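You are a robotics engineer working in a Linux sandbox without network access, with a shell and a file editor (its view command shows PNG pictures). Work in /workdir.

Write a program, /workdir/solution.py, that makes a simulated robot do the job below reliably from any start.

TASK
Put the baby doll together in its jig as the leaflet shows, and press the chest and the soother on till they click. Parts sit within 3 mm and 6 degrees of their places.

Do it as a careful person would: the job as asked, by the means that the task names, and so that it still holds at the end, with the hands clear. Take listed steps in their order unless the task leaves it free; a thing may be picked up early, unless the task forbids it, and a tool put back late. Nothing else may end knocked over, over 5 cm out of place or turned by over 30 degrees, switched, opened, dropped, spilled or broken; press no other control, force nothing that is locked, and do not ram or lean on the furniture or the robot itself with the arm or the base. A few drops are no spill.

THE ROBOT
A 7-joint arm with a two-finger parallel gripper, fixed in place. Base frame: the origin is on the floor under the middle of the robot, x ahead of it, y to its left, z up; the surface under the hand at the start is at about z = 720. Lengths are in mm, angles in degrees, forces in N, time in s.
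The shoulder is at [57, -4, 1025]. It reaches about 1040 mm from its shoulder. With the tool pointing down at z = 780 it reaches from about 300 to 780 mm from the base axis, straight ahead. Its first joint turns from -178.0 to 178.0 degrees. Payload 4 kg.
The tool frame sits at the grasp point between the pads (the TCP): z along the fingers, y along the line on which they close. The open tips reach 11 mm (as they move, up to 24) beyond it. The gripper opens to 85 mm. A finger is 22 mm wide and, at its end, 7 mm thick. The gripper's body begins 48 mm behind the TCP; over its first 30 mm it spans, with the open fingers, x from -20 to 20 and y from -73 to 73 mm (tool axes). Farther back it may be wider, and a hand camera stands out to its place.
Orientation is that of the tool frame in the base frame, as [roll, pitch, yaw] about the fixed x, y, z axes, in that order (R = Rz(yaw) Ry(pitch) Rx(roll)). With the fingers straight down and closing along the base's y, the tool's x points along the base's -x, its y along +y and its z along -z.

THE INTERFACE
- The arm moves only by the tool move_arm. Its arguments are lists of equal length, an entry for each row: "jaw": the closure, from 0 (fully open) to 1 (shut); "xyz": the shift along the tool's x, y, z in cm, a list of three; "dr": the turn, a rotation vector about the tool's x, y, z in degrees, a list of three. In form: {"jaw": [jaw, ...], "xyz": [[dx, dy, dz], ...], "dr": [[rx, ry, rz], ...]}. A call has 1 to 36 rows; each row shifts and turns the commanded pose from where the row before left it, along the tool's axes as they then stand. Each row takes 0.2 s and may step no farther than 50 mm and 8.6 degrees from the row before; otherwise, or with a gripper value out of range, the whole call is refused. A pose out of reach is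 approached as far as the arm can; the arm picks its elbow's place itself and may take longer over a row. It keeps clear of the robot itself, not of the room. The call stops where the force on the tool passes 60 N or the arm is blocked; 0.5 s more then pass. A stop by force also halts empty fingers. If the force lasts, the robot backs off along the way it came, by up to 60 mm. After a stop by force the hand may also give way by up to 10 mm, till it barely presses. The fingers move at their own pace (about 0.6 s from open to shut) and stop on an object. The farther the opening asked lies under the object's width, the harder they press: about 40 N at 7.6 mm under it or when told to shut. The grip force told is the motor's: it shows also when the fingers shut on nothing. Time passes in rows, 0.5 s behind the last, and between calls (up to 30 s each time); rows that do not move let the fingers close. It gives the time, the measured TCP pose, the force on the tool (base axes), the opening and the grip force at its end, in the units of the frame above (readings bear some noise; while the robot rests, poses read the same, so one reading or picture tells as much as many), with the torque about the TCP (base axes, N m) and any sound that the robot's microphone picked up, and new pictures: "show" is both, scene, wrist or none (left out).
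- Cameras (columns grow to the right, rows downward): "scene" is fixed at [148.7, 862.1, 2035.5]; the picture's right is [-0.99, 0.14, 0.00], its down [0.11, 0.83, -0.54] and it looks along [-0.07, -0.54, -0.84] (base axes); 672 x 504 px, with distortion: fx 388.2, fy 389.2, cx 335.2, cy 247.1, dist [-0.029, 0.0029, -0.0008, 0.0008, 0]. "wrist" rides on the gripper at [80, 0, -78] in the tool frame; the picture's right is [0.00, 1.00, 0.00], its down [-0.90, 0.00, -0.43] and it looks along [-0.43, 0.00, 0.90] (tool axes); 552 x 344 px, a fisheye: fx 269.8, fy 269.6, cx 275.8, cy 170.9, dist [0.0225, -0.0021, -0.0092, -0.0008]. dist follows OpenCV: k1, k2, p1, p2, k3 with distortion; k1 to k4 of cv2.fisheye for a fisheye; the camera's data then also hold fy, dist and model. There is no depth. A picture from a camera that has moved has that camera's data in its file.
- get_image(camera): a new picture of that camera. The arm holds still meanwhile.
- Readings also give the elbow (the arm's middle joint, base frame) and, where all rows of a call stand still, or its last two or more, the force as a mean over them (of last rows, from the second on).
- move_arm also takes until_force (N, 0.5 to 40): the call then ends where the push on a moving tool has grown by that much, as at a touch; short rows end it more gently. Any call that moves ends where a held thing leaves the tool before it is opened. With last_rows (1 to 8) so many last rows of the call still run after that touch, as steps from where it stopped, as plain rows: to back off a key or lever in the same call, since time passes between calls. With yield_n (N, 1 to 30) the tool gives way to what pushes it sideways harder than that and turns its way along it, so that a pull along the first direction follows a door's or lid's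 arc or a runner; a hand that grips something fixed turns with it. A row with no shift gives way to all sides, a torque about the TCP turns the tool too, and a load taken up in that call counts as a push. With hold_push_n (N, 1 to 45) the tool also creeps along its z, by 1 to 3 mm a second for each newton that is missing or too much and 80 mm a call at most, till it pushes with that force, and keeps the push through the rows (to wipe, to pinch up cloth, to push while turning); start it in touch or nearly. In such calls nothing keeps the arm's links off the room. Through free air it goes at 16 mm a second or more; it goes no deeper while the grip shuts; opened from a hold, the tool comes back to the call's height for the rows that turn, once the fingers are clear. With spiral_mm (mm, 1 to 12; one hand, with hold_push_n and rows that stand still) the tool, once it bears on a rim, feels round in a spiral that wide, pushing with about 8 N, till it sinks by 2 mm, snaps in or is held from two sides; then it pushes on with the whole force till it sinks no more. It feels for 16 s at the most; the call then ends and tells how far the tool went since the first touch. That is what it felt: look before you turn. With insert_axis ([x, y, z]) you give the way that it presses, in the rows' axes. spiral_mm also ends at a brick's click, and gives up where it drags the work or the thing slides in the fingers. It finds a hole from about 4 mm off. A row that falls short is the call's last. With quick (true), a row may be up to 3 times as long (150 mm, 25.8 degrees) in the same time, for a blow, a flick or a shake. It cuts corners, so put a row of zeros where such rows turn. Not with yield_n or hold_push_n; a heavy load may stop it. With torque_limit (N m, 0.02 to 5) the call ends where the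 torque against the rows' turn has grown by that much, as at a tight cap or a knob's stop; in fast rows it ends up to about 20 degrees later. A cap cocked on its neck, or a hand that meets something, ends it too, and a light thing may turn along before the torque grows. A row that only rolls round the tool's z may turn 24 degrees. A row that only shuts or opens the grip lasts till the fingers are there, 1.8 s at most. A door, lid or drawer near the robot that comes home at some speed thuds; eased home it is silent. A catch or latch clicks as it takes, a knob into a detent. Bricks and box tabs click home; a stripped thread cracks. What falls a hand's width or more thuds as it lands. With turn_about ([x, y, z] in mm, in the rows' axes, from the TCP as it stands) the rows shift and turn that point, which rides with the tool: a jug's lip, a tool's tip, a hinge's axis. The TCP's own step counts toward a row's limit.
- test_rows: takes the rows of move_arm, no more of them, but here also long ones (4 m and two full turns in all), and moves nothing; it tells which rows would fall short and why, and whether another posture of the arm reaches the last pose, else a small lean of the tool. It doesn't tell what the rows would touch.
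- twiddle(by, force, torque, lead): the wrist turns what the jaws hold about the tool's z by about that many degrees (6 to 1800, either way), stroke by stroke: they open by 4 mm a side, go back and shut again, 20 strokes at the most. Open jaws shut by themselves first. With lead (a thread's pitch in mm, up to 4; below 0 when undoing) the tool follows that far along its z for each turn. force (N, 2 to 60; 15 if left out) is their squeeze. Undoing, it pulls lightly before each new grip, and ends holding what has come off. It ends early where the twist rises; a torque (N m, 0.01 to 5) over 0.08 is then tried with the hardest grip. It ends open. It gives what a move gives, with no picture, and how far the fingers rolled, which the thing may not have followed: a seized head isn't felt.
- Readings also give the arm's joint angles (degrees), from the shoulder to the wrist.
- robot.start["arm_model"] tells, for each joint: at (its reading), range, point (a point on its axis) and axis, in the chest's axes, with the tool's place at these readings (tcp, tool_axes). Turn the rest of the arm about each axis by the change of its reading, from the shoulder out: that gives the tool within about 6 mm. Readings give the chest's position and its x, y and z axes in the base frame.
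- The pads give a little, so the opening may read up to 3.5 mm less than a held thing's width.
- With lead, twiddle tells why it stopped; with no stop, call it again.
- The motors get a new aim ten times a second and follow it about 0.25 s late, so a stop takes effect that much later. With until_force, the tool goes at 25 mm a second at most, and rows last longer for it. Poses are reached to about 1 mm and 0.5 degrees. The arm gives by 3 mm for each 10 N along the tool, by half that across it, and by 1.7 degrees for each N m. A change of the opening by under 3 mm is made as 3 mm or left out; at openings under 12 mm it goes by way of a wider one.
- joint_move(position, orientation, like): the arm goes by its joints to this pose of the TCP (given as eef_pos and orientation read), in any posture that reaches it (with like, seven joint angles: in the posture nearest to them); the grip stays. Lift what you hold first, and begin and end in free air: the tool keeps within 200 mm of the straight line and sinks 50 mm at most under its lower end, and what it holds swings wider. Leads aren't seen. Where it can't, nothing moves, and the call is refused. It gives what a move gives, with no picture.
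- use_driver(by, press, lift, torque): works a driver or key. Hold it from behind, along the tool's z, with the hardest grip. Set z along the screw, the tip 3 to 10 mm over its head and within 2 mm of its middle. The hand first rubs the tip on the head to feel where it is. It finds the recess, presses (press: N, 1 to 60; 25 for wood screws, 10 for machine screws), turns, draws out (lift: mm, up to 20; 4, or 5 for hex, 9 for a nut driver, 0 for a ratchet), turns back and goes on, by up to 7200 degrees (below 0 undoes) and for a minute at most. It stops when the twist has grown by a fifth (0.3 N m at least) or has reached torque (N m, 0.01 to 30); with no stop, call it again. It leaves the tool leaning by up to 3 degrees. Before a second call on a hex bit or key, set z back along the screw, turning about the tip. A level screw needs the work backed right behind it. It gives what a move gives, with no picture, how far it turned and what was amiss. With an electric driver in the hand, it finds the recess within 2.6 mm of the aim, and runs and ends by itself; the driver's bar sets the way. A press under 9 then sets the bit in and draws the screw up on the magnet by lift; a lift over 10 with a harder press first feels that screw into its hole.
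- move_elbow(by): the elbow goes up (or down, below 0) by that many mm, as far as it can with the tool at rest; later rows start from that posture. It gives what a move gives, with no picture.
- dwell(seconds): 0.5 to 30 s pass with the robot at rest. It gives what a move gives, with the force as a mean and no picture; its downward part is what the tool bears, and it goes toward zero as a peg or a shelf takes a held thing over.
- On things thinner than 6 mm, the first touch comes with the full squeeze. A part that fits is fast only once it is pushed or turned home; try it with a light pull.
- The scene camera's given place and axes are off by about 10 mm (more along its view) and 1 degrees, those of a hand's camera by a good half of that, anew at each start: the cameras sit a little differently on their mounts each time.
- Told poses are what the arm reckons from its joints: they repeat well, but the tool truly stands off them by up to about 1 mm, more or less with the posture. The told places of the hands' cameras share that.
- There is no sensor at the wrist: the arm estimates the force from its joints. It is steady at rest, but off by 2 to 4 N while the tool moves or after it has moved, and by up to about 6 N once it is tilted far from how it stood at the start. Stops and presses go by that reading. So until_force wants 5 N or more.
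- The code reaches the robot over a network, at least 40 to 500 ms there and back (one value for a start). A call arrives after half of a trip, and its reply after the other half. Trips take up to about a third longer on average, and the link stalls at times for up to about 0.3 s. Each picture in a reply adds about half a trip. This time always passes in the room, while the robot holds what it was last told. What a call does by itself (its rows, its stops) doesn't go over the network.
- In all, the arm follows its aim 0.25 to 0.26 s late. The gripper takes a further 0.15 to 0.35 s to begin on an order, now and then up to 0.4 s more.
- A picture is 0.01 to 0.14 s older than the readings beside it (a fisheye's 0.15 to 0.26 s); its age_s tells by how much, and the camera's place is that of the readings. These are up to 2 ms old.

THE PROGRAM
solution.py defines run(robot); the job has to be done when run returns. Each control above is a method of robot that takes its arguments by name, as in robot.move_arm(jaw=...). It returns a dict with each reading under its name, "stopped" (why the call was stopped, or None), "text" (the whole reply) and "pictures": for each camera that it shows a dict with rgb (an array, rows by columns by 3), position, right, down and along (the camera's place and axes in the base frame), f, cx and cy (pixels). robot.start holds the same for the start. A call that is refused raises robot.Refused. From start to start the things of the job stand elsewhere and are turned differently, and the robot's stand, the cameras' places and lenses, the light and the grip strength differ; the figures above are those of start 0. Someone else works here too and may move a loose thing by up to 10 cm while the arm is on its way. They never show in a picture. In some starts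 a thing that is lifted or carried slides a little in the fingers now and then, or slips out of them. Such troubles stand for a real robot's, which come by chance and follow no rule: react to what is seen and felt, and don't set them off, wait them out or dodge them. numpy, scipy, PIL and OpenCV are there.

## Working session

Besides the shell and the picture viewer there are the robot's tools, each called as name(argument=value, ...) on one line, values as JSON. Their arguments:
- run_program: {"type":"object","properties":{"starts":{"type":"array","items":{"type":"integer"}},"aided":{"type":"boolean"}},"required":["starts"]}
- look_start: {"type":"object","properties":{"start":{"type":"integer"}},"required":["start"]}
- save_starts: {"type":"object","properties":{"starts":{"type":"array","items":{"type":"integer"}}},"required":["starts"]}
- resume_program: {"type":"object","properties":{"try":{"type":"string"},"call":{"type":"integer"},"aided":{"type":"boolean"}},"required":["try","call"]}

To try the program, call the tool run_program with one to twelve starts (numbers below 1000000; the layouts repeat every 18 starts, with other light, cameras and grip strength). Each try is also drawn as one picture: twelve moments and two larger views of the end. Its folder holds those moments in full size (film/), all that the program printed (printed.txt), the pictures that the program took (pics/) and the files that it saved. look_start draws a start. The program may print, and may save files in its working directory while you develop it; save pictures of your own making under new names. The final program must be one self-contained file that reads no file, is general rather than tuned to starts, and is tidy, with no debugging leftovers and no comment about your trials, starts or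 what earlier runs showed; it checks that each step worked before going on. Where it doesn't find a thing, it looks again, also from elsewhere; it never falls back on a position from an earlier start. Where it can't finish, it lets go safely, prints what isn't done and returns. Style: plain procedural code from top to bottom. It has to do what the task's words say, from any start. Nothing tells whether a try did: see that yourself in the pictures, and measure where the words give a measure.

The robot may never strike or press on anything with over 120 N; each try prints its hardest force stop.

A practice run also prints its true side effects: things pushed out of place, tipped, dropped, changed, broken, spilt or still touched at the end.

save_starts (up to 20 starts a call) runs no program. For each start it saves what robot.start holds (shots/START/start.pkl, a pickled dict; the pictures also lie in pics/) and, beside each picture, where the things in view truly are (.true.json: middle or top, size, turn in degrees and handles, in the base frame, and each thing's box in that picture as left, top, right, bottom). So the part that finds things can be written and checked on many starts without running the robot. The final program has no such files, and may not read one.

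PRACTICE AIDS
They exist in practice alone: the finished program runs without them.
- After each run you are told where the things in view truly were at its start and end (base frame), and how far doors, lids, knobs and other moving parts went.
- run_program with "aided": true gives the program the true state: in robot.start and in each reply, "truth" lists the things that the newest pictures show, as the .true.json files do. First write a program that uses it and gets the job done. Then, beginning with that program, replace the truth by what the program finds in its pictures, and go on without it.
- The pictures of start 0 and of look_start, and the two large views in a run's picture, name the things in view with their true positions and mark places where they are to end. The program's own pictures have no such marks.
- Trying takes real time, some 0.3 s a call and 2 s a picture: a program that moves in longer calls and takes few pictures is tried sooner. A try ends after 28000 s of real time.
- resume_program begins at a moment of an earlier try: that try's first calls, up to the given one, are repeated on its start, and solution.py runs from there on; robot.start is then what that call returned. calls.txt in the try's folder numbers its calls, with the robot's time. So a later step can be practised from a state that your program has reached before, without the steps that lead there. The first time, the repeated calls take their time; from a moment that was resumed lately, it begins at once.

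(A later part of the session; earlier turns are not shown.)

run_program(starts=[141,142,143,144,145,146,147,148,149,150,151,152])

```text
start 141: the program ran to its end; ended at 1192 s after 486 calls; force stops 0; side effects: none; picture: runs/035_start141/film.png
truly, at the start (base frame, mm): doll back middle [743.0, 327.0, 732.0], turned -134.0 degrees; right doll leg middle [759.0, 12.0, 736.0], turned -78.0 degrees; right doll arm middle [492.0, 319.0, 729.0], turned 114.0 degrees; left doll leg middle [610.0, -196.0, 736.0], turned -60.0 degrees; left doll arm middle [445.0, -11.0, 729.0], turned 165.0 degrees; doll head middle [583.0, 353.0, 750.0], turned 77.0 degrees; steel weight middle [640.0, 23.0, 745.0], turned 26.0 degrees; steel weight middle [705.0, -109.0, 733.0], turned 103.0 degrees; voice drum middle [521.0, -243.0, 733.0], turned 91.0 degrees; doll chest middle [483.0, 162.0, 728.0], turned 58.0 degrees; soother middle [516.0, -69.0, 728.0], turned -91.0 degrees; headboard middle [648.0, -345.0, 773.0], turned -90.0 degrees; footboard middle [648.0, -395.0, 773.0], turned -90.0 degrees; parts holder middle [747.0, -185.0, 726.0], turned -84.0 degrees; spindle middle [618.0, -445.0, 767.0], turned -90.0 degrees; peg holder middle [648.0, -416.0, 728.0], turned -90.0 degrees
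truly, at the end (base frame, mm): doll back middle [658.0, 43.0, 745.0], turned -90.0 degrees; right doll leg middle [639.0, -31.0, 752.0], turned -89.0 degrees; right doll arm middle [611.0, 79.0, 748.0], turned -89.0 degrees; left doll leg middle [678.0, -32.0, 752.0], turned -90.0 degrees; left doll arm middle [706.0, 79.0, 748.0], turned -91.0 degrees; doll head middle [660.0, 111.0, 756.0], turned -91.0 degrees; doll chest middle [658.0, 43.0, 760.0], turned -90.0 degrees; soother middle [659.0, 99.0, 785.0], turned -92.0 degrees; leaflet middle [909.0, 29.0, 853.0], turned -90.0 degrees; parts holder middle [747.0, -185.0, 726.0], turned -84.0 degrees
The weight has slipped out of the fingers.
The chest has slipped out of the fingers.
The doll is together; the chest and the soother have clicked.

start 142: the program ran to its end; ended at 793 s after 373 calls; force stops 0; side effects: none; picture: runs/035_start142/film.png
truly, at the start (base frame, mm): doll back middle [436.0, 303.0, 732.0], turned 138.0 degrees; right doll leg middle [474.0, 164.0, 736.0], turned 151.0 degrees; right doll arm middle [483.0, 436.0, 729.0], turned -176.0 degrees; left doll leg middle [582.0, -120.0, 736.0], turned -78.0 degrees; left doll arm middle [674.0, 367.0, 729.0], turned -89.0 degrees; doll head middle [581.0, 337.0, 750.0], turned -119.0 degrees; steel weight middle [640.0, 210.0, 739.0], turned 50.0 degrees; steel weight middle [554.0, -36.0, 733.0], turned -148.0 degrees; voice drum middle [802.0, -189.0, 733.0], turned 123.0 degrees; doll chest middle [675.0, 457.0, 728.0], turned 156.0 degrees; soother middle [598.0, -42.0, 728.0], turned 106.0 degrees
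truly, at the end (base frame, mm): doll back middle [659.0, 143.0, 745.0], turned -91.0 degrees; right doll leg middle [638.0, 68.0, 752.0], turned -90.0 degrees; right doll arm middle [611.0, 180.0, 748.0], turned -90.0 degrees; left doll leg middle [678.0, 68.0, 752.0], turned -90.0 degrees; left doll arm middle [707.0, 179.0, 748.0], turned -91.0 degrees; doll head middle [660.0, 211.0, 756.0], turned -91.0 degrees; doll chest middle [659.0, 143.0, 760.0], turned -91.0 degrees; soother middle [660.0, 199.0, 786.0], turned 105.0 degrees; leaflet middle [903.0, 171.0, 853.0], turned -88.0 degrees; parts holder middle [738.0, -95.0, 726.0], turned -90.0 degrees; headboard middle [648.0, -245.0, 773.0], turned -90.0 degrees; footboard middle [648.0, -295.0, 773.0], turned -90.0 degrees
The doll is together; the chest and the soother have clicked.

start 143: the program ran to its end; ended at 995 s after 450 calls; force stops 0; side effects: none; picture: runs/035_start143/film.png
truly, at the start (base frame, mm): doll back middle [741.0, -160.0, 732.0], turned 131.0 degrees; right doll leg middle [429.0, -238.0, 736.0], turned -41.0 degrees; right doll arm middle [910.0, -215.0, 729.0], turned 127.0 degrees; left doll leg middle [383.0, -509.0, 736.0], turned -165.0 degrees; left doll arm middle [762.0, -304.0, 729.0], turned -69.0 degrees; doll head middle [670.0, 16.0, 750.0], turned 104.0 degrees; steel weight middle [305.0, -399.0, 733.0], turned 60.0 degrees; steel weight middle [646.0, -323.0, 745.0], turned 168.0 degrees; voice drum middle [429.0, -332.0, 733.0], turned 76.0 degrees; doll chest middle [607.0, -87.0, 728.0], turned -176.0 degrees; soother middle [372.0, -367.0, 728.0], turned 28.0 degrees
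truly, at the end (base frame, mm): doll back middle [602.0, -329.0, 745.0], turned -136.0 degrees; right doll leg middle [535.0, -367.0, 752.0], turned -136.0 degrees; right doll arm middle [594.0, -270.0, 748.0], turned -133.0 degrees; left doll leg middle [563.0, -396.0, 752.0], turned -135.0 degrees; left doll arm middle [661.0, -338.0, 748.0], turned -135.0 degrees; doll head middle [650.0, -282.0, 756.0], turned -135.0 degrees; doll chest middle [602.0, -329.0, 760.0], turned -136.0 degrees; soother middle [642.0, -290.0, 786.0], turned 28.0 degrees; leaflet middle [808.0, -503.0, 853.0], turned -133.0 degrees; parts holder middle [490.0, -554.0, 726.0], turned -135.0 degrees; headboard middle [320.0, -596.0, 773.0], turned -135.0 degrees; footboard middle [285.0, -631.0, 773.0], turned -135.0 degrees
The right leg has slipped out of the fingers.
The doll is together; the chest and the soother have clicked.

start 144: the program ran to its end; ended at 788 s after 383 calls; force stops 0; side effects: none; picture: runs/035_start144/film.png
truly, at the start (base frame, mm): doll back middle [642.0, 245.0, 732.0], turned -168.0 degrees; right doll leg middle [518.0, -218.0, 736.0], turned -106.0 degrees; right doll arm middle [487.0, 140.0, 729.0], turned 92.0 degrees; left doll leg middle [620.0, -237.0, 736.0], turned -77.0 degrees; left doll arm middle [752.0, 213.0, 729.0], turned 17.0 degrees; doll head middle [510.0, 47.0, 750.0], turned -9.0 degrees; steel weight middle [702.0, -102.0, 733.0], turned -128.0 degrees; steel weight middle [548.0, -29.0, 733.0], turned 104.0 degrees; voice drum middle [629.0, -115.0, 733.0], turned -13.0 degrees; doll chest middle [749.0, 323.0, 728.0], turned 7.0 degrees
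truly, at the end (base frame, mm): doll back middle [658.0, 43.0, 745.0], turned -90.0 degrees; right doll leg middle [639.0, -32.0, 752.0], turned -88.0 degrees; right doll arm middle [612.0, 79.0, 748.0], turned -89.0 degrees; left doll leg middle [678.0, -31.0, 752.0], turned -89.0 degrees; left doll arm middle [705.0, 79.0, 748.0], turned -91.0 degrees; doll head middle [657.0, 111.0, 756.0], turned -90.0 degrees; doll chest middle [658.0, 43.0, 760.0], turned -90.0 degrees; soother middle [657.0, 99.0, 786.0], turned 133.0 degrees; leaflet middle [919.0, 68.0, 853.0], turned -91.0 degrees; parts holder middle [738.0, -195.0, 726.0], turned -90.0 degrees; headboard middle [648.0, -345.0, 773.0], turned -90.0 degrees; footboard middle [648.0, -395.0, 773.0], turned -90.0 degrees
The doll is together; the chest and the soother have clicked.

start 145: the program ran to its end; ended at 865 s after 376 calls; force stops 0; side effects: none; picture: runs/035_start145/film.png
truly, at the start (base frame, mm): doll back middle [586.0, 179.0, 732.0], turned -108.0 degrees; right doll leg middle [494.0, -154.0, 736.0], turned 61.0 degrees; right doll arm middle [764.0, 151.0, 729.0], turned -171.0 degrees; left doll leg middle [607.0, -259.0, 736.0], turned -105.0 degrees; left doll arm middle [686.0, 180.0, 729.0], turned 98.0 degrees; doll head middle [559.0, 40.0, 750.0], turned 11.0 degrees; steel weight middle [753.0, -30.0, 733.0], turned 37.0 degrees; steel weight middle [550.0, -227.0, 733.0], turned -158.0 degrees; voice drum middle [715.0, -144.0, 738.0], turned -58.0 degrees; doll chest middle [621.0, 305.0, 728.0], turned 65.0 degrees; soother middle [686.0, -24.0, 734.0], turned 151.0 degrees; parts holder middle [738.0, -295.0, 726.0], turned -90.0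 degrees; leaflet middle [917.0, -47.0, 853.0], turned -89.0 degrees
truly, at the end (base frame, mm): doll back middle [658.0, -57.0, 745.0], turned -90.0 degrees; right doll leg middle [639.0, -131.0, 752.0], turned -90.0 degrees; right doll arm middle [610.0, -21.0, 748.0], turned -89.0 degrees; left doll leg middle [678.0, -132.0, 751.0], turned -90.0 degrees; left doll arm middle [706.0, -21.0, 748.0], turned -90.0 degrees; doll head middle [657.0, 10.0, 756.0], turned -90.0 degrees; doll chest middle [658.0, -57.0, 760.0], turned -89.0 degrees; soother middle [657.0, -2.0, 786.0], turned 167.0 degrees; leaflet middle [917.0, -47.0, 853.0], turned -89.0 degrees; parts holder middle [738.0, -295.0, 726.0], turned -90.0 degrees
The doll is together; the chest and the soother have clicked.

start 146: the program ran to its end; ended at 1029 s after 440 calls; force stops 0; side effects: none; picture: runs/035_start146/film.png
truly, at the start (base frame, mm): doll back middle [516.0, 255.0, 732.0], turned 81.0 degrees; right doll leg middle [468.0, 149.0, 736.0], turned 80.0 degrees; right doll arm middle [395.0, 335.0, 729.0], turned -59.0 degrees; left doll leg middle [572.0, -16.0, 736.0], turned -92.0 degrees; left doll arm middle [629.0, 431.0, 729.0], turned -80.0 degrees; doll head middle [818.0, 430.0, 750.0], turned -46.0 degrees; voice drum middle [471.0, -15.0, 733.0], turned -107.0 degrees; doll chest middle [719.0, 482.0, 728.0], turned 80.0 degrees; soother middle [600.0, 101.0, 734.0], turned -135.0 degrees
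truly, at the end (base frame, mm): doll back middle [658.0, 194.0, 745.0], turned -90.0 degrees; right doll leg middle [639.0, 119.0, 752.0], turned -90.0 degrees; right doll arm middle [610.0, 230.0, 748.0], turned -88.0 degrees; left doll leg middle [677.0, 119.0, 752.0], turned -91.0 degrees; left doll arm middle [706.0, 230.0, 748.0], turned -90.0 degrees; doll head middle [658.0, 262.0, 756.0], turned -90.0 degrees; doll chest middle [658.0, 194.0, 760.0], turned -90.0 degrees; soother middle [659.0, 250.0, 786.0], turned -25.0 degrees; leaflet middle [916.0, 123.0, 853.0], turned -85.0 degrees; parts holder middle [738.0, -45.0, 726.0], turned -90.0 degrees
The fingers have missed the soother.
The doll is together; the chest and the soother have clicked.

start 147: the program ran to its end; ended at 719 s after 350 calls; force stops 0; side effects: none; picture: runs/035_start147/film.png
truly, at the start (base frame, mm): doll back middle [599.0, 335.0, 732.0], turned 69.0 degrees; right doll leg middle [498.0, -146.0, 736.0], turned -70.0 degrees; right doll arm middle [636.0, 234.0, 729.0], turned 100.0 degrees; left doll leg middle [638.0, -220.0, 736.0], turned -86.0 degrees; left doll arm middle [731.0, 285.0, 729.0], turned 106.0 degrees; doll head middle [465.0, 146.0, 750.0], turned -159.0 degrees; steel weight middle [823.0, -225.0, 733.0], turned -76.0 degrees; steel weight middle [692.0, -111.0, 733.0], turned 174.0 degrees; voice drum middle [765.0, -37.0, 733.0], turned 78.0 degrees; doll chest middle [523.0, 20.0, 728.0], turned 1.0 degrees
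truly, at the end (base frame, mm): doll back middle [658.0, 43.0, 745.0], turned -90.0 degrees; right doll leg middle [638.0, -31.0, 752.0], turned -90.0 degrees; right doll arm middle [611.0, 79.0, 748.0], turned -88.0 degrees; left doll leg middle [677.0, -32.0, 752.0], turned -90.0 degrees; left doll arm middle [706.0, 80.0, 748.0], turned -91.0 degrees; doll head middle [659.0, 112.0, 756.0], turned -90.0 degrees; doll chest middle [658.0, 43.0, 760.0], turned -91.0 degrees; soother middle [659.0, 100.0, 786.0], turned 174.0 degrees; leaflet middle [910.0, 67.0, 853.0], turned -90.0 degrees; parts holder middle [738.0, -195.0, 726.0], turned -90.0 degrees; headboard middle [648.0, -345.0, 773.0], turned -90.0 degrees; footboard middle [648.0, -395.0, 773.0], turned -90.0 degrees
The doll is together; the chest and the soother have clicked.

start 148: the program ran to its end; ended at 978 s after 431 calls; force stops 0; side effects: none; picture: runs/035_start148/film.png
truly, at the start (base frame, mm): doll back middle [478.0, 47.0, 732.0], turned 140.0 degrees; right doll leg middle [519.0, -173.0, 736.0], turned -155.0 degrees; right doll arm middle [620.0, 261.0, 729.0], turned -175.0 degrees; left doll leg middle [633.0, -185.0, 736.0], turned -97.0 degrees; left doll arm middle [511.0, 296.0, 729.0], turned -152.0 degrees; doll head middle [723.0, 322.0, 750.0], turned 177.0 degrees; steel weight middle [635.0, -295.0, 733.0], turned -132.0 degrees; steel weight middle [728.0, -145.0, 745.0], turned 171.0 degrees; voice drum middle [698.0, -206.0, 733.0], turned -176.0 degrees; doll chest middle [496.0, 181.0, 728.0], turned -43.0 degrees; soother middle [518.0, -27.0, 728.0], turned 172.0 degrees; headboard middle [648.0, -345.0, 773.0], turned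 -90.0 degrees; spindle middle [618.0, -445.0, 767.0], turned -90.0 degrees; footboard middle [648.0, -395.0, 773.0], turned -90.0 degrees; spindle middle [618.0, -491.0, 767.0], turned -90.0 degrees; peg holder middle [648.0, -416.0, 728.0], turned -90.0 degrees
truly, at the end (base frame, mm): doll back middle [658.0, 43.0, 745.0], turned -90.0 degrees; right doll leg middle [639.0, -32.0, 752.0], turned -90.0 degrees; right doll arm middle [610.0, 79.0, 748.0], turned -90.0 degrees; left doll leg middle [679.0, -32.0, 752.0], turned -90.0 degrees; left doll arm middle [706.0, 79.0, 748.0], turned -90.0 degrees; doll head middle [658.0, 109.0, 756.0], turned -90.0 degrees; doll chest middle [658.0, 43.0, 760.0], turned -90.0 degrees; soother middle [658.0, 98.0, 786.0], turned 172.0 degrees; leaflet middle [925.0, 58.0, 853.0], turned -89.0 degrees; parts holder middle [743.0, -217.0, 726.0], turned -69.0 degrees; headboard middle [648.0, -345.0, 773.0], turned -90.0 degrees; footboard middle [648.0, -395.0, 773.0], turned -90.0 degrees
The back has slipped out of the fingers.
The doll is together; the chest and the soother have clicked.

start 149: the program ran to its end; ended at 1059 s after 486 calls; force stops 0; side effects: none; picture: runs/035_start149/film.png
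truly, at the start (base frame, mm): doll back middle [390.0, 287.0, 732.0], turned 47.0 degrees; right doll leg middle [393.0, 24.0, 736.0], turned 53.0 degrees; right doll arm middle [455.0, 174.0, 729.0], turned 10.0 degrees; left doll leg middle [616.0, -144.0, 736.0], turned -109.0 degrees; left doll arm middle [787.0, 383.0, 729.0], turned 10.0 degrees; doll head middle [544.0, 51.0, 750.0], turned -62.0 degrees; steel weight middle [773.0, -45.0, 733.0], turned 137.0 degrees; steel weight middle [729.0, -44.0, 733.0], turned -30.0 degrees; voice drum middle [582.0, -65.0, 733.0], turned 107.0 degrees; doll chest middle [635.0, 322.0, 728.0], turned -54.0 degrees; soother middle [458.0, -256.0, 728.0], turned 83.0 degrees
truly, at the end (base frame, mm): doll back middle [658.0, 93.0, 745.0], turned -90.0 degrees; right doll leg middle [639.0, 19.0, 752.0], turned -89.0 degrees; right doll arm middle [610.0, 129.0, 748.0], turned -89.0 degrees; left doll leg middle [678.0, 18.0, 752.0], turned -90.0 degrees; left doll arm middle [706.0, 129.0, 748.0], turned -90.0 degrees; doll head middle [659.0, 161.0, 756.0], turned -91.0 degrees; doll chest middle [658.0, 93.0, 760.0], turned -90.0 degrees; soother middle [659.0, 149.0, 786.0], turned -172.0 degrees; leaflet middle [927.0, 85.0, 853.0], turned -90.0 degrees; parts holder middle [738.0, -145.0, 726.0], turned -90.0 degrees
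The soother has slipped out of the fingers.
The soother has slipped out of the fingers.
The doll is together; the chest and the soother have clicked.

start 150: the program ran to its end; ended at 841 s after 390 calls; force stops 0; side effects: none; picture: runs/035_start150/film.png
truly, at the start (base frame, mm): doll back middle [563.0, 486.0, 732.0], turned 44.0 degrees; right doll leg middle [494.0, -65.0, 736.0], turned -52.0 degrees; right doll arm middle [778.0, 294.0, 729.0], turned -150.0 degrees; left doll leg middle [637.0, -76.0, 736.0], turned -110.0 degrees; left doll arm middle [533.0, 244.0, 729.0], turned 157.0 degrees; doll head middle [408.0, 320.0, 750.0], turned 30.0 degrees; steel weight middle [676.0, 217.0, 745.0], turned 133.0 degrees; steel weight middle [781.0, 215.0, 733.0], turned 69.0 degrees; voice drum middle [573.0, -100.0, 733.0], turned 13.0 degrees; doll chest middle [696.0, 394.0, 728.0], turned 17.0 degrees; soother middle [657.0, 14.0, 728.0], turned 133.0 degrees; headboard middle [648.0, -195.0, 773.0], turned -90.0 degrees; footboard middle [648.0, -245.0, 773.0], turned -90.0 degrees; spindle middle [618.0, -295.0, 767.0], turned -90.0 degrees; spindle middle [678.0, -295.0, 767.0], turned -90.0 degrees; spindle middle [618.0, -341.0, 767.0], turned -90.0 degrees
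truly, at the end (base frame, mm): doll back middle [658.0, 193.0, 745.0], turned -89.0 degrees; right doll leg middle [638.0, 118.0, 752.0], turned -91.0 degrees; right doll arm middle [610.0, 228.0, 748.0], turned -89.0 degrees; left doll leg middle [677.0, 118.0, 752.0], turned -91.0 degrees; left doll arm middle [705.0, 229.0, 748.0], turned -91.0 degrees; doll head middle [658.0, 260.0, 756.0], turned -90.0 degrees; doll chest middle [658.0, 193.0, 760.0], turned -89.0 degrees; soother middle [658.0, 248.0, 786.0], turned 133.0 degrees; leaflet middle [927.0, 185.0, 853.0], turned -90.0 degrees; parts holder middle [738.0, -45.0, 726.0], turned -90.0 degrees; headboard middle [648.0, -195.0, 773.0], turned -90.0 degrees; footboard middle [648.0, -245.0, 773.0], turned -90.0 degrees
The doll is together; the chest and the soother have clicked.

start 151: the program ran to its end; ended at 887 s after 377 calls; force stops 0; side effects: none; picture: runs/035_start151/film.png
truly, at the start (base frame, mm): doll back middle [388.0, 96.0, 732.0], turned -72.0 degrees; right doll leg middle [472.0, -137.0, 736.0], turned -130.0 degrees; right doll arm middle [496.0, 109.0, 729.0], turned -71.0 degrees; left doll leg middle [651.0, -182.0, 736.0], turned -117.0 degrees; left doll arm middle [677.0, 247.0, 729.0], turned -69.0 degrees; doll head middle [577.0, 262.0, 750.0], turned 6.0 degrees; steel weight middle [606.0, -22.0, 738.0], turned -94.0 degrees; steel weight middle [697.0, -293.0, 733.0], turned 135.0 degrees; voice drum middle [794.0, -332.0, 733.0], turned 59.0 degrees; doll chest middle [742.0, 399.0, 728.0], turned 64.0 degrees; soother middle [582.0, -161.0, 728.0], turned -54.0 degrees; headboard middle [648.0, -345.0, 773.0], turned -90.0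 degrees; footboard middle [648.0, -395.0, 773.0], turned -90.0 degrees; spindle middle [618.0, -445.0, 767.0], turned -90.0 degrees; peg holder middle [648.0, -416.0, 728.0], turned -90.0 degrees; parts holder middle [738.0, -195.0, 726.0], turned -90.0 degrees
truly, at the end (base frame, mm): doll back middle [659.0, 43.0, 745.0], turned -91.0 degrees; right doll leg middle [638.0, -32.0, 752.0], turned -90.0 degrees; right doll arm middle [611.0, 79.0, 748.0], turned -89.0 degrees; left doll leg middle [678.0, -32.0, 752.0], turned -90.0 degrees; left doll arm middle [706.0, 80.0, 748.0], turned -89.0 degrees; doll head middle [660.0, 111.0, 756.0], turned -91.0 degrees; doll chest middle [659.0, 43.0, 760.0], turned -91.0 degrees; soother middle [660.0, 99.0, 786.0], turned -54.0 degrees; leaflet middle [882.0, 87.0, 853.0], turned -91.0 degrees; parts holder middle [738.0, -195.0, 726.0], turned -90.0 degrees; headboard middle [648.0, -345.0, 773.0], turned -90.0 degrees; footboard middle [648.0, -395.0, 773.0], turned -90.0 degrees
The chest has slipped out of the fingers.
The doll is together; the chest and the soother have clicked.

start 152: the program ran to its end; ended at 992 s after 406 calls; force stops 0; side effects: none; picture: runs/035_start152/film.png
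truly, at the start (base frame, mm): doll back middle [589.0, 155.0, 732.0], turned 51.0 degrees; right doll leg middle [553.0, -250.0, 736.0], turned -67.0 degrees; right doll arm middle [723.0, 173.0, 729.0], turned 175.0 degrees; left doll leg middle [657.0, -334.0, 736.0], turned -77.0 degrees; left doll arm middle [771.0, 62.0, 729.0], turned 174.0 degrees; doll head middle [741.0, 252.0, 750.0], turned -176.0 degrees; steel weight middle [651.0, 2.0, 740.0], turned -94.0 degrees; steel weight middle [470.0, -151.0, 733.0], turned 138.0 degrees; voice drum middle [739.0, -129.0, 738.0], turned 155.0 degrees; doll chest middle [491.0, -16.0, 728.0], turned 169.0 degrees; soother middle [583.0, -86.0, 734.0], turned 109.0 degrees; headboard middle [648.0, -445.0, 773.0], turned -90.0 degrees; footboard middle [648.0, -495.0, 773.0], turned -90.0 degrees; spindle middle [618.0, -545.0, 767.0], turned -90.0 degrees; peg holder middle [648.0, -516.0, 728.0], turned -90.0 degrees; spindle middle [618.0, -591.0, 767.0], turned -90.0 degrees
truly, at the end (base frame, mm): doll back middle [658.0, -58.0, 745.0], turned -90.0 degrees; right doll leg middle [639.0, -132.0, 752.0], turned -90.0 degrees; right doll arm middle [611.0, -21.0, 748.0], turned -90.0 degrees; left doll leg middle [678.0, -132.0, 752.0], turned -90.0 degrees; left doll arm middle [705.0, -21.0, 748.0], turned -89.0 degrees; doll head middle [658.0, 9.0, 756.0], turned -89.0 degrees; doll chest middle [658.0, -58.0, 760.0], turned -90.0 degrees; soother middle [658.0, -2.0, 786.0], turned 140.0 degrees; leaflet middle [922.0, -33.0, 853.0], turned -91.0 degrees; parts holder middle [738.0, -295.0, 726.0], turned -90.0 degrees
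The doll is together; the chest and the soother have clicked.
```

```bash
cd /workdir && cat dev/inside.py && ls runs | grep 035 && cmp solution.py <(cat src/*.py) && echo same
```

```text
# contact sheet: the last picture of each try that shows the open back (drum visible), and the final doll
import sys,glob,json,os,numpy as np,cv2
run=sys.argv[1]
JY={0:43,1:-57,2:193,3:43,4:43,5:93,12:143,13:-57,14:193,15:43,16:143}
def proj(d,P):
    r=np.array([d['right'],d['down'],d['along']])@(np.array(P)-d['position'])
    s=np.hypot(r[0],r[1])+1e-9;a=np.arctan2(s,r[2]);k=a*np.polyval([*d['dist'][::-1],1],a*a)/s
    return np.array([d['f']*r[0]*k+d['cx'],d['fy']*r[1]*k+d['cy']]),np.linalg.norm(r)
tiles=[]
for arg in sys.argv[2:]:
    st,x,y=arg.split(':'); P=(float(x),float(y),755)
    best=None
    for f in sorted(glob.glob(f'/workdir/runs/{run}_start{st}/pics/*_wrist.json')):
        d=json.load(open(f)); uv,dist=proj(d,P)
        if not(140<dist<215 and 100<uv[0]<450 and 70<uv[1]<260 and np.hypot(*(np.array(d['position'])-P)[:2])<75): continue
        im=cv2.imread(f[:-5]+'.png'); c=cv2.getRectSubPix(im,(70,70),tuple(uv)).astype(float)
        red=(c[...,2]>1.9*c[...,1])&(c[...,2]>1.6*c[...,0])
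        if red.mean()>0.08: best=(im,uv,f)
    im,uv,f=best
    t=cv2.resize(cv2.getRectSubPix(im,(170,170),tuple(uv)),(340,340),interpolation=cv2.INTER_CUBIC)
    cv2.putText(t,f'{st} #{os.path.basename(f)[:3]}',(5,18),0,0.6,(0,255,255),2); tiles.append(t)
while len(tiles)%4: tiles.append(tiles[0]*0)
cv2.imwrite('/workdir/v.png',np.vstack([np.hstack(tiles[i:i+4]) for i in range(0,len(tiles),4)]))
035_start141
035_start142
035_start143
035_start144
035_start145
035_start146
035_start147
035_start148
035_start149
035_start150
035_start151
035_start152
same
```

```bash
cd /workdir && python3 dev/inside.py 035 141:658:43 142:659:143 143:602:-329 144:658:43 145:658:-57 146:658:194 147:658:43 148:658:43 149:658:93 150:658:193 151:659:43 152:658:-58 && echo ok
```

```text
ok
```

View /workdir/v.png

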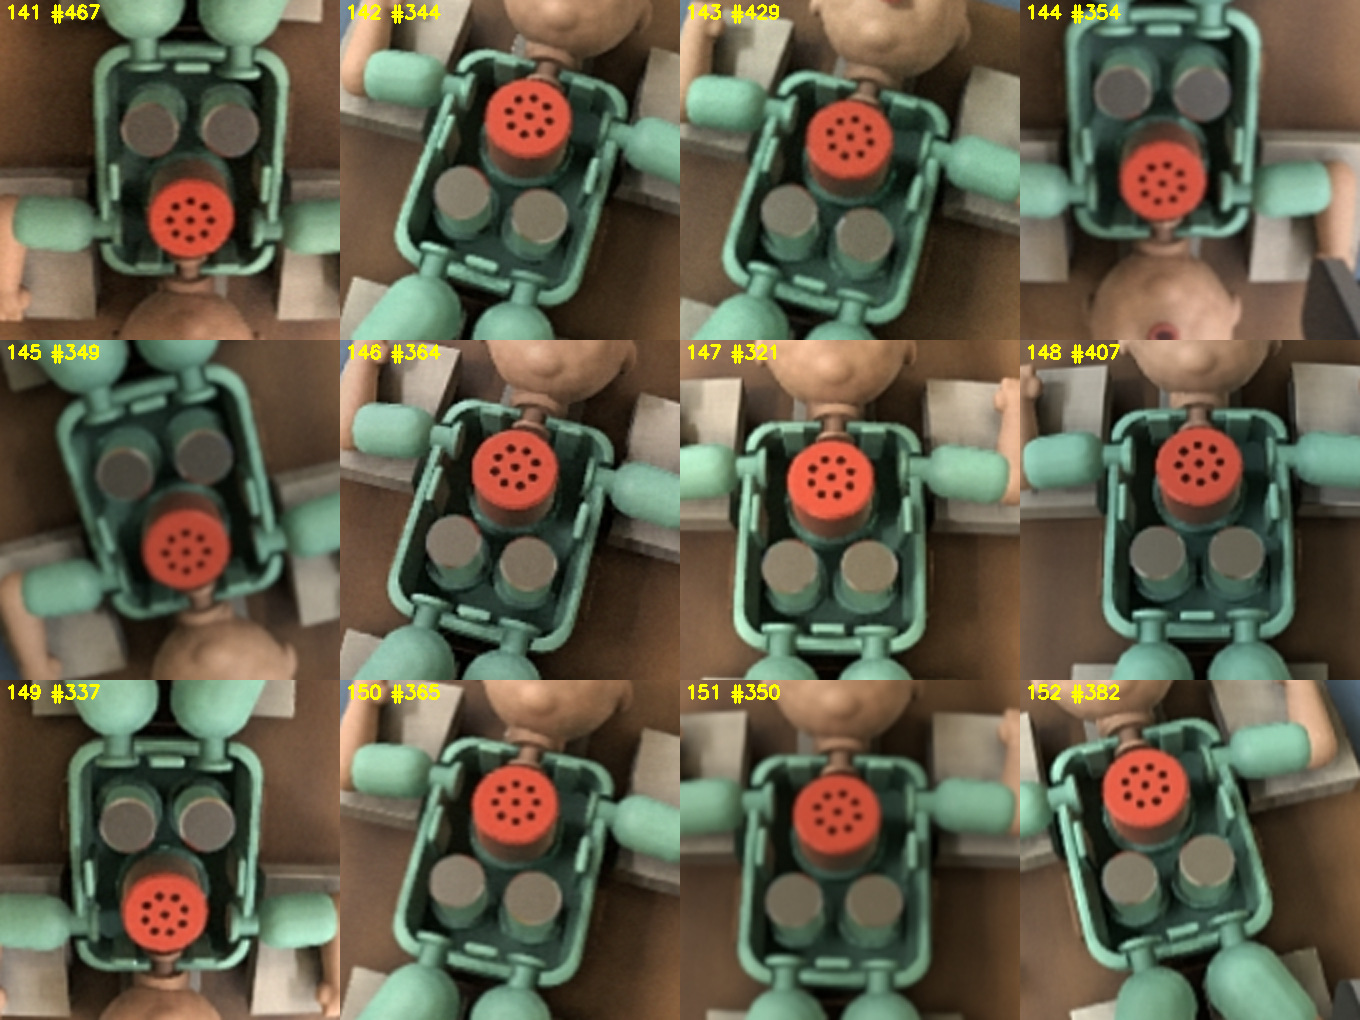

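run_program(starts=[153,154,155,156,157,158,159,160,161,162,163,164])

```text
start 153: the program ran to its end; ended at 1013 s after 405 calls; force stops 0; side effects: none; picture: runs/036_start153/film.png
truly, at the start (base frame, mm): doll back middle [532.0, 381.0, 732.0], turned 34.0 degrees; right doll leg middle [457.0, -170.0, 736.0], turned 16.0 degrees; right doll arm middle [741.0, 324.0, 729.0], turned 85.0 degrees; left doll leg middle [615.0, -142.0, 736.0], turned -64.0 degrees; left doll arm middle [550.0, 64.0, 729.0], turned 114.0 degrees; doll head middle [502.0, -24.0, 750.0], turned -10.0 degrees; steel weight middle [478.0, 65.0, 733.0], turned 104.0 degrees; voice drum middle [780.0, 85.0, 733.0], turned 126.0 degrees; doll chest middle [405.0, 173.0, 728.0], turned 31.0 degrees; soother middle [589.0, 6.0, 734.0], turned 93.0 degrees
truly, at the end (base frame, mm): doll back middle [658.0, 93.0, 745.0], turned -90.0 degrees; right doll leg middle [639.0, 18.0, 752.0], turned -89.0 degrees; right doll arm middle [610.0, 129.0, 748.0], turned -89.0 degrees; left doll leg middle [679.0, 18.0, 752.0], turned -89.0 degrees; left doll arm middle [705.0, 130.0, 748.0], turned -91.0 degrees; doll head middle [658.0, 161.0, 756.0], turned -90.0 degrees; doll chest middle [658.0, 93.0, 760.0], turned -90.0 degrees; soother middle [658.0, 149.0, 786.0], turned 92.0 degrees; leaflet middle [929.0, 61.0, 853.0], turned -90.0 degrees; parts holder middle [738.0, -145.0, 726.0], turned -90.0 degrees
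The fingers have missed the drum.
The doll is together; the chest and the soother have clicked.

start 154: the program ran to its end; ended at 1034 s after 448 calls; force stops 0; side effects: none; picture: runs/036_start154/film.png
truly, at the start (base frame, mm): doll back middle [488.0, 346.0, 732.0], turned -21.0 degrees; right doll leg middle [458.0, -126.0, 736.0], turned 49.0 degrees; right doll arm middle [535.0, 125.0, 729.0], turned -161.0 degrees; left doll leg middle [626.0, -235.0, 736.0], turned -101.0 degrees; left doll arm middle [713.0, 267.0, 729.0], turned 143.0 degrees; doll head middle [603.0, 273.0, 750.0], turned 70.0 degrees; steel weight middle [535.0, 11.0, 733.0], turned 21.0 degrees; steel weight middle [724.0, 20.0, 738.0], turned 56.0 degrees; voice drum middle [723.0, -59.0, 738.0], turned -8.0 degrees; doll chest middle [833.0, 297.0, 728.0], turned 90.0 degrees; soother middle [584.0, -5.0, 734.0], turned 99.0 degrees; headboard middle [648.0, -345.0, 773.0], turned -90.0 degrees; parts holder middle [738.0, -195.0, 726.0], turned -90.0 degrees; footboard middle [648.0, -395.0, 773.0], turned -90.0 degrees; spindle middle [618.0, -445.0, 767.0], turned -90.0 degrees; peg holder middle [648.0, -416.0, 728.0], turned -90.0 degrees
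truly, at the end (base frame, mm): doll back middle [658.0, 43.0, 745.0], turned -90.0 degrees; right doll leg middle [639.0, -32.0, 752.0], turned -89.0 degrees; right doll arm middle [610.0, 80.0, 748.0], turned -89.0 degrees; left doll leg middle [679.0, -32.0, 752.0], turned -89.0 degrees; left doll arm middle [706.0, 79.0, 748.0], turned -91.0 degrees; doll head middle [658.0, 111.0, 756.0], turned -89.0 degrees; doll chest middle [658.0, 43.0, 760.0], turned -89.0 degrees; soother middle [658.0, 100.0, 786.0], turned 100.0 degrees; leaflet middle [931.0, -16.0, 853.0], turned -91.0 degrees; parts holder middle [738.0, -195.0, 726.0], turned -90.0 degrees; headboard middle [648.0, -345.0, 773.0], turned -90.0 degrees; footboard middle [648.0, -395.0, 773.0], turned -90.0 degrees
The right leg has slipped out of the fingers.
The doll is together; the chest and the soother have clicked.

start 155: the program ran to its end; ended at 1216 s after 564 calls; force stops 0; side effects: none; picture: runs/036_start155/film.png
truly, at the start (base frame, mm): doll back middle [414.0, 201.0, 732.0], turned -121.0 degrees; right doll leg middle [449.0, -68.0, 736.0], turned -30.0 degrees; right doll arm middle [512.0, 37.0, 729.0], turned 171.0 degrees; left doll leg middle [619.0, -183.0, 736.0], turned -108.0 degrees; left doll arm middle [769.0, 154.0, 729.0], turned -21.0 degrees; doll head middle [562.0, 372.0, 750.0], turned -117.0 degrees; steel weight middle [774.0, 5.0, 733.0], turned 13.0 degrees; steel weight middle [841.0, -171.0, 733.0], turned -139.0 degrees; voice drum middle [687.0, -78.0, 733.0], turned 3.0 degrees; doll chest middle [656.0, 278.0, 728.0], turned 95.0 degrees; headboard middle [648.0, -295.0, 773.0], turned -90.0 degrees; parts holder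 middle [738.0, -145.0, 726.0], turned -90.0 degrees; footboard middle [648.0, -345.0, 773.0], turned -90.0 degrees
truly, at the end (base frame, mm): doll back middle [659.0, 93.0, 745.0], turned -90.0 degrees; right doll leg middle [638.0, 18.0, 752.0], turned -91.0 degrees; right doll arm middle [611.0, 130.0, 748.0], turned -90.0 degrees; left doll leg middle [678.0, 18.0, 752.0], turned -90.0 degrees; left doll arm middle [706.0, 129.0, 748.0], turned -90.0 degrees; doll head middle [660.0, 161.0, 756.0], turned -90.0 degrees; doll chest middle [659.0, 93.0, 760.0], turned -90.0 degrees; soother middle [659.0, 150.0, 786.0], turned -55.0 degrees; leaflet middle [927.0, 159.0, 853.0], turned -90.0 degrees; parts holder middle [738.0, -145.0, 726.0], turned -90.0 degrees
The right leg has slipped out of the fingers.
The chest has slipped out of the fingers.
The soother has slipped out of the fingers.
The soother cannot go where it was meant to, and is set down.
The doll is together; the chest and the soother have clicked.

start 156: the program ran to its end; ended at 1119 s after 459 calls; force stops 0; side effects: none; picture: runs/036_start156/film.png
truly, at the start (base frame, mm): doll back middle [496.0, 416.0, 732.0], turned -33.0 degrees; right doll leg middle [432.0, 11.0, 736.0], turned -43.0 degrees; right doll arm middle [743.0, 326.0, 729.0], turned -61.0 degrees; left doll leg middle [582.0, -63.0, 736.0], turned -107.0 degrees; left doll arm middle [517.0, 305.0, 729.0], turned 61.0 degrees; doll head middle [556.0, 102.0, 750.0], turned 83.0 degrees; steel weight middle [668.0, -30.0, 733.0], turned -93.0 degrees; voice drum middle [637.0, 203.0, 739.0], turned 74.0 degrees; doll chest middle [798.0, 481.0, 728.0], turned 138.0 degrees
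truly, at the end (base frame, mm): doll back middle [658.0, 143.0, 745.0], turned -90.0 degrees; right doll leg middle [639.0, 68.0, 752.0], turned -90.0 degrees; right doll arm middle [610.0, 179.0, 748.0], turned -89.0 degrees; left doll leg middle [678.0, 68.0, 752.0], turned -90.0 degrees; left doll arm middle [706.0, 180.0, 748.0], turned -91.0 degrees; doll head middle [659.0, 211.0, 756.0], turned -90.0 degrees; doll chest middle [658.0, 143.0, 760.0], turned -90.0 degrees; soother middle [659.0, 199.0, 786.0], turned 161.0 degrees; leaflet middle [919.0, 170.0, 853.0], turned -92.0 degrees; parts holder middle [738.0, -95.0, 726.0], turned -90.0 degrees
The doll is together; the chest and the soother have clicked.

start 157: the program ran to its end; ended at 1414 s after 679 calls; force stops 0; side effects: none; picture: runs/036_start157/film.png
truly, at the start (base frame, mm): doll back middle [873.0, 245.0, 732.0], turned -176.0 degrees; right doll leg middle [485.0, -160.0, 736.0], turned 102.0 degrees; right doll arm middle [443.0, 139.0, 729.0], turned -35.0 degrees; left doll leg middle [607.0, -281.0, 736.0], turned -124.0 degrees; left doll arm middle [574.0, 234.0, 729.0], turned 118.0 degrees; doll head middle [534.0, -2.0, 750.0], turned -31.0 degrees; steel weight middle [587.0, -200.0, 733.0], turned 107.0 degrees; steel weight middle [637.0, -367.0, 733.0], turned 118.0 degrees; voice drum middle [579.0, -102.0, 738.0], turned 22.0 degrees; doll chest middle [685.0, 160.0, 728.0], turned 64.0 degrees; soother middle [794.0, -349.0, 728.0], turned 168.0 degrees; headboard middle [648.0, -445.0, 773.0], turned -90.0 degrees; footboard middle [648.0, -495.0, 773.0], turned -90.0 degrees; spindle middle [618.0, -591.0, 767.0], turned -90.0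 degrees; peg holder middle [648.0, -516.0, 728.0], turned -90.0 degrees
truly, at the end (base frame, mm): doll back middle [658.0, -58.0, 745.0], turned -90.0 degrees; right doll leg middle [638.0, -131.0, 752.0], turned -91.0 degrees; right doll arm middle [611.0, -21.0, 748.0], turned -89.0 degrees; left doll leg middle [678.0, -132.0, 752.0], turned -90.0 degrees; left doll arm middle [705.0, -22.0, 748.0], turned -93.0 degrees; doll head middle [658.0, 10.0, 756.0], turned -90.0 degrees; doll chest middle [658.0, -58.0, 760.0], turned -90.0 degrees; soother middle [658.0, -1.0, 786.0], turned -132.0 degrees; leaflet middle [912.0, -62.0, 853.0], turned -95.0 degrees; parts holder middle [738.0, -295.0, 726.0], turned -90.0 degrees
The back has slipped out of the fingers.
The drum has slipped out of the fingers.
The fingers have missed the right arm.
The soother cannot go where it was meant to, and is set down.
The doll is together; the chest and the soother have clicked.

start 158: the program ran to its end; ended at 1382 s after 594 calls; force stops 0; side effects: none; picture: runs/036_start158/film.png
truly, at the start (base frame, mm): doll back middle [561.0, 430.0, 732.0], turned 79.0 degrees; right doll leg middle [580.0, -75.0, 736.0], turned 121.0 degrees; right doll arm middle [510.0, 152.0, 729.0], turned -125.0 degrees; left doll leg middle [699.0, -30.0, 736.0], turned -98.0 degrees; left doll arm middle [562.0, 305.0, 729.0], turned -38.0 degrees; doll head middle [659.0, 385.0, 750.0], turned 96.0 degrees; steel weight middle [852.0, -138.0, 728.0], turned 90.0 degrees; steel weight middle [530.0, 64.0, 733.0], turned -148.0 degrees; voice drum middle [757.0, -75.0, 733.0], turned -126.0 degrees; doll chest middle [869.0, 434.0, 728.0], turned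 -100.0 degrees; soother middle [758.0, 183.0, 734.0], turned 18.0 degrees; spindle middle [668.0, -295.0, 767.0], turned -90.0 degrees; spindle middle [668.0, -341.0, 767.0], turned -90.0 degrees; headboard middle [698.0, -195.0, 773.0], turned -90.0 degrees; footboard middle [698.0, -245.0, 773.0], turned -90.0 degrees; spindle middle [728.0, -295.0, 767.0], turned -90.0 degrees
truly, at the end (base frame, mm): doll back middle [708.0, 193.0, 745.0], turned -90.0 degrees; right doll leg middle [687.0, 118.0, 752.0], turned -92.0 degrees; right doll arm middle [660.0, 229.0, 748.0], turned -88.0 degrees; left doll leg middle [727.0, 119.0, 752.0], turned -90.0 degrees; left doll arm middle [756.0, 229.0, 748.0], turned -90.0 degrees; doll head middle [708.0, 261.0, 756.0], turned -89.0 degrees; doll chest middle [708.0, 193.0, 760.0], turned -90.0 degrees; soother middle [708.0, 249.0, 785.0], turned 19.0 degrees; leaflet middle [971.0, 88.0, 853.0], turned -93.0 degrees; parts holder middle [795.0, -55.0, 726.0], turned -87.0 degrees; headboard middle [698.0, -196.0, 773.0], turned -90.0 degrees; footboard middle [698.0, -245.0, 773.0], turned -90.0 degrees
The back cannot go where it was meant to, and is set down.
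The back has slipped out of the fingers.
The left arm has slipped out of the fingers.
The doll is together; the chest and the soother have clicked.

start 159: the program ran to its end; ended at 786 s after 402 calls; force stops 0; side effects: none; picture: runs/036_start159/film.png
truly, at the start (base frame, mm): doll back middle [743.0, 327.0, 732.0], turned -134.0 degrees; right doll leg middle [759.0, 12.0, 736.0], turned -78.0 degrees; right doll arm middle [492.0, 319.0, 729.0], turned 114.0 degrees; left doll leg middle [610.0, -196.0, 736.0], turned -60.0 degrees; left doll arm middle [445.0, -11.0, 729.0], turned 165.0 degrees; doll head middle [583.0, 353.0, 750.0], turned 77.0 degrees; steel weight middle [640.0, 23.0, 745.0], turned 26.0 degrees; steel weight middle [705.0, -109.0, 733.0], turned 103.0 degrees; voice drum middle [521.0, -243.0, 733.0], turned 91.0 degrees; doll chest middle [483.0, 162.0, 728.0], turned 58.0 degrees; soother middle [516.0, -69.0, 728.0], turned -91.0 degrees; headboard middle [648.0, -345.0, 773.0], turned -90.0 degrees; parts holder middle [747.0, -185.0, 726.0], turned -84.0 degrees
truly, at the end (base frame, mm): doll back middle [658.0, 43.0, 745.0], turned -90.0 degrees; right doll leg middle [638.0, -32.0, 752.0], turned -91.0 degrees; right doll arm middle [610.0, 79.0, 748.0], turned -88.0 degrees; left doll leg middle [677.0, -32.0, 752.0], turned -92.0 degrees; left doll arm middle [705.0, 80.0, 748.0], turned -91.0 degrees; doll head middle [657.0, 111.0, 756.0], turned -89.0 degrees; doll chest middle [658.0, 43.0, 760.0], turned -89.0 degrees; soother middle [657.0, 100.0, 786.0], turned -91.0 degrees; leaflet middle [909.0, 29.0, 853.0], turned -90.0 degrees; parts holder middle [747.0, -185.0,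 726.0], turned -84.0 degrees
The doll is together; the chest and the soother have clicked.

start 160: the program ran to its end; ended at 1323 s after 581 calls; force stops 0; side effects: none; picture: runs/036_start160/film.png
truly, at the start (base frame, mm): doll back middle [436.0, 303.0, 732.0], turned 138.0 degrees; right doll leg middle [474.0, 164.0, 736.0], turned 151.0 degrees; right doll arm middle [483.0, 436.0, 729.0], turned -176.0 degrees; left doll leg middle [582.0, -120.0, 736.0], turned -78.0 degrees; left doll arm middle [674.0, 367.0, 729.0], turned -89.0 degrees; doll head middle [581.0, 337.0, 750.0], turned -119.0 degrees; steel weight middle [640.0, 210.0, 739.0], turned 50.0 degrees; steel weight middle [554.0, -36.0, 733.0], turned -148.0 degrees; voice drum middle [802.0, -189.0, 733.0], turned 123.0 degrees; doll chest middle [675.0, 457.0, 728.0], turned 156.0 degrees; soother middle [598.0, -42.0, 728.0], turned 106.0 degrees; leaflet middle [903.0, 171.0, 853.0], turned -88.0 degrees; parts holder middle [738.0, -95.0, 726.0], turned -90.0 degrees
truly, at the end (base frame, mm): doll back middle [658.0, 142.0, 745.0], turned -90.0 degrees; right doll leg middle [639.0, 67.0, 752.0], turned -90.0 degrees; right doll arm middle [611.0, 179.0, 748.0], turned -90.0 degrees; left doll leg middle [678.0, 67.0, 752.0], turned -90.0 degrees; left doll arm middle [707.0, 179.0, 748.0], turned -91.0 degrees; doll head middle [659.0, 209.0, 756.0], turned -90.0 degrees; doll chest middle [658.0, 142.0, 760.0], turned -90.0 degrees; soother middle [659.0, 198.0, 786.0], turned 105.0 degrees; leaflet middle [903.0, 171.0, 853.0], turned -88.0 degrees; parts holder middle [738.0, -95.0, 726.0], turned -90.0 degrees
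The weight has slipped out of the fingers.
The weight has slipped out of the fingers.
The doll is together; the chest and the soother have clicked.

start 161: the program ran to its end; ended at 1278 s after 579 calls; force stops 0; side effects: none; picture: runs/036_start161/film.png
truly, at the start (base frame, mm): doll back middle [741.0, -160.0, 732.0], turned 131.0 degrees; right doll leg middle [429.0, -238.0, 736.0], turned -41.0 degrees; right doll arm middle [910.0, -215.0, 729.0], turned 127.0 degrees; left doll leg middle [383.0, -509.0, 736.0], turned -165.0 degrees; left doll arm middle [762.0, -304.0, 729.0], turned -69.0 degrees; doll head middle [670.0, 16.0, 750.0], turned 104.0 degrees; steel weight middle [305.0, -399.0, 733.0], turned 60.0 degrees; steel weight middle [646.0, -323.0, 745.0], turned 168.0 degrees; voice drum middle [429.0, -332.0, 733.0], turned 76.0 degrees; doll chest middle [607.0, -87.0, 728.0], turned -176.0 degrees; soother middle [372.0, -367.0, 728.0], turned 28.0 degrees
truly, at the end (base frame, mm): doll back middle [602.0, -329.0, 745.0], turned -135.0 degrees; right doll leg middle [536.0, -368.0, 752.0], turned -135.0 degrees; right doll arm middle [594.0, -270.0, 748.0], turned -133.0 degrees; left doll leg middle [563.0, -396.0, 752.0], turned -135.0 degrees; left doll arm middle [661.0, -337.0, 748.0], turned -136.0 degrees; doll head middle [651.0, -281.0, 756.0], turned -135.0 degrees; doll chest middle [602.0, -329.0, 760.0], turned -135.0 degrees; soother middle [643.0, -289.0, 786.0], turned 29.0 degrees; leaflet middle [808.0, -503.0, 853.0], turned -133.0 degrees; parts holder middle [490.0, -554.0, 726.0], turned -135.0 degrees; headboard middle [320.0, -596.0, 773.0], turned -135.0 degrees; footboard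 middle [285.0, -631.0, 773.0], turned -135.0 degrees
The weight has slipped out of the fingers.
The right arm cannot go where it was meant to, and is set down.
The head has slipped out of the fingers.
The doll is together; the chest and the soother have clicked.

start 162: the program ran to its end; ended at 782 s after 371 calls; force stops 0; side effects: none; picture: runs/036_start162/film.png
truly, at the start (base frame, mm): doll back middle [642.0, 245.0, 732.0], turned -168.0 degrees; right doll leg middle [518.0, -218.0, 736.0], turned -106.0 degrees; right doll arm middle [487.0, 140.0, 729.0], turned 92.0 degrees; left doll leg middle [620.0, -237.0, 736.0], turned -77.0 degrees; left doll arm middle [752.0, 213.0, 729.0], turned 17.0 degrees; doll head middle [510.0, 47.0, 750.0], turned -9.0 degrees; steel weight middle [702.0, -102.0, 733.0], turned -128.0 degrees; steel weight middle [548.0, -29.0, 733.0], turned 104.0 degrees; voice drum middle [629.0, -115.0, 733.0], turned -13.0 degrees; doll chest middle [749.0, 323.0, 728.0], turned 7.0 degrees; soother middle [764.0, 47.0, 728.0], turned -167.0 degrees; headboard middle [648.0, -345.0, 773.0], turned -90.0 degrees; spindle middle [618.0, -445.0, 767.0], turned -90.0 degrees; footboard middle [648.0, -395.0, 773.0], turned -90.0 degrees; spindle middle [618.0, -491.0, 767.0], turned -90.0 degrees; spindle middle [678.0, -445.0, 767.0], turned -90.0 degrees
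truly, at the end (base frame, mm): doll back middle [658.0, 43.0, 745.0], turned -91.0 degrees; right doll leg middle [638.0, -32.0, 752.0], turned -91.0 degrees; right doll arm middle [611.0, 79.0, 748.0], turned -88.0 degrees; left doll leg middle [677.0, -32.0, 752.0], turned -91.0 degrees; left doll arm middle [706.0, 79.0, 748.0], turned -90.0 degrees; doll head middle [658.0, 110.0, 756.0], turned -90.0 degrees; doll chest middle [658.0, 43.0, 760.0], turned -91.0 degrees; soother middle [659.0, 98.0, 786.0], turned 133.0 degrees; leaflet middle [919.0, 68.0, 853.0], turned -91.0 degrees; parts holder middle [738.0, -195.0, 726.0], turned -90.0 degrees; headboard middle [648.0, -345.0, 773.0], turned -90.0 degrees; footboard middle [648.0, -395.0, 773.0], turned -90.0 degrees
The doll is together; the chest and the soother have clicked.

start 163: the program ran to its end; ended at 950 s after 381 calls; force stops 0; side effects: none; picture: runs/036_start163/film.png
truly, at the start (base frame, mm): doll back middle [586.0, 179.0, 732.0], turned -108.0 degrees; right doll leg middle [494.0, -154.0, 736.0], turned 61.0 degrees; right doll arm middle [764.0, 151.0, 729.0], turned -171.0 degrees; left doll leg middle [607.0, -259.0, 736.0], turned -105.0 degrees; left doll arm middle [686.0, 180.0, 729.0], turned 98.0 degrees; doll head middle [559.0, 40.0, 750.0], turned 11.0 degrees; steel weight middle [753.0, -30.0, 733.0], turned 37.0 degrees; steel weight middle [550.0, -227.0, 733.0], turned -158.0 degrees; voice drum middle [715.0, -144.0, 738.0], turned -58.0 degrees; doll chest middle [621.0, 305.0, 728.0], turned 65.0 degrees; soother middle [686.0, -24.0, 734.0], turned 151.0 degrees; red tape gun middle [652.0, 554.0, 749.0], turned 10.0 degrees
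truly, at the end (base frame, mm): doll back middle [658.0, -57.0, 745.0], turned -91.0 degrees; right doll leg middle [638.0, -132.0, 752.0], turned -90.0 degrees; right doll arm middle [611.0, -21.0, 748.0], turned -89.0 degrees; left doll leg middle [677.0, -133.0, 752.0], turned -90.0 degrees; left doll arm middle [707.0, -21.0, 748.0], turned -90.0 degrees; doll head middle [659.0, 10.0, 756.0], turned -90.0 degrees; doll chest middle [658.0, -57.0, 760.0], turned -91.0 degrees; soother middle [659.0, -2.0, 786.0], turned 152.0 degrees; leaflet middle [917.0, -47.0, 853.0], turned -89.0 degrees; parts holder middle [738.0, -295.0, 726.0], turned -90.0 degrees
The doll is together; the chest and the soother have clicked.

start 164: the program ran to its end; ended at 1098 s after 504 calls; force stops 0; side effects: none; picture: runs/036_start164/film.png
truly, at the start (base frame, mm): doll back middle [516.0, 255.0, 732.0], turned 81.0 degrees; right doll leg middle [468.0, 149.0, 736.0], turned 80.0 degrees; right doll arm middle [395.0, 335.0, 729.0], turned -59.0 degrees; left doll leg middle [572.0, -16.0, 736.0], turned -92.0 degrees; left doll arm middle [629.0, 431.0, 729.0], turned -80.0 degrees; doll head middle [818.0, 430.0, 750.0], turned -46.0 degrees; steel weight middle [831.0, -122.0, 733.0], turned -79.0 degrees; steel weight middle [699.0, -51.0, 733.0], turned -15.0 degrees; voice drum middle [471.0, -15.0, 733.0], turned -107.0 degrees; doll chest middle [719.0, 482.0, 728.0], turned 80.0 degrees; soother middle [600.0, 101.0, 734.0], turned -135.0 degrees; headboard middle [648.0, -195.0, 773.0], turned -90.0 degrees; footboard middle [648.0, -245.0, 773.0], turned -90.0 degrees; parts holder middle [738.0, -45.0, 726.0], turned -90.0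 degrees; spindle middle [618.0, -295.0, 767.0], turned -90.0 degrees; peg holder middle [648.0, -266.0, 728.0], turned -90.0 degrees
truly, at the end (base frame, mm): doll back middle [658.0, 193.0, 745.0], turned -91.0 degrees; right doll leg middle [638.0, 118.0, 752.0], turned -90.0 degrees; right doll arm middle [611.0, 229.0, 748.0], turned -89.0 degrees; left doll leg middle [677.0, 118.0, 752.0], turned -90.0 degrees; left doll arm middle [706.0, 229.0, 748.0], turned -91.0 degrees; doll head middle [660.0, 260.0, 756.0], turned -90.0 degrees; doll chest middle [658.0, 193.0, 760.0], turned -91.0 degrees; soother middle [660.0, 249.0, 786.0], turned -135.0 degrees; leaflet middle [916.0, 123.0, 853.0], turned -85.0 degrees; parts holder middle [738.0, -45.0, 726.0], turned -90.0 degrees; headboard middle [648.0, -195.0, 773.0], turned -90.0 degrees; footboard middle [648.0, -245.0, 773.0], turned -90.0 degrees
The doll is together; the chest and the soother have clicked.
```

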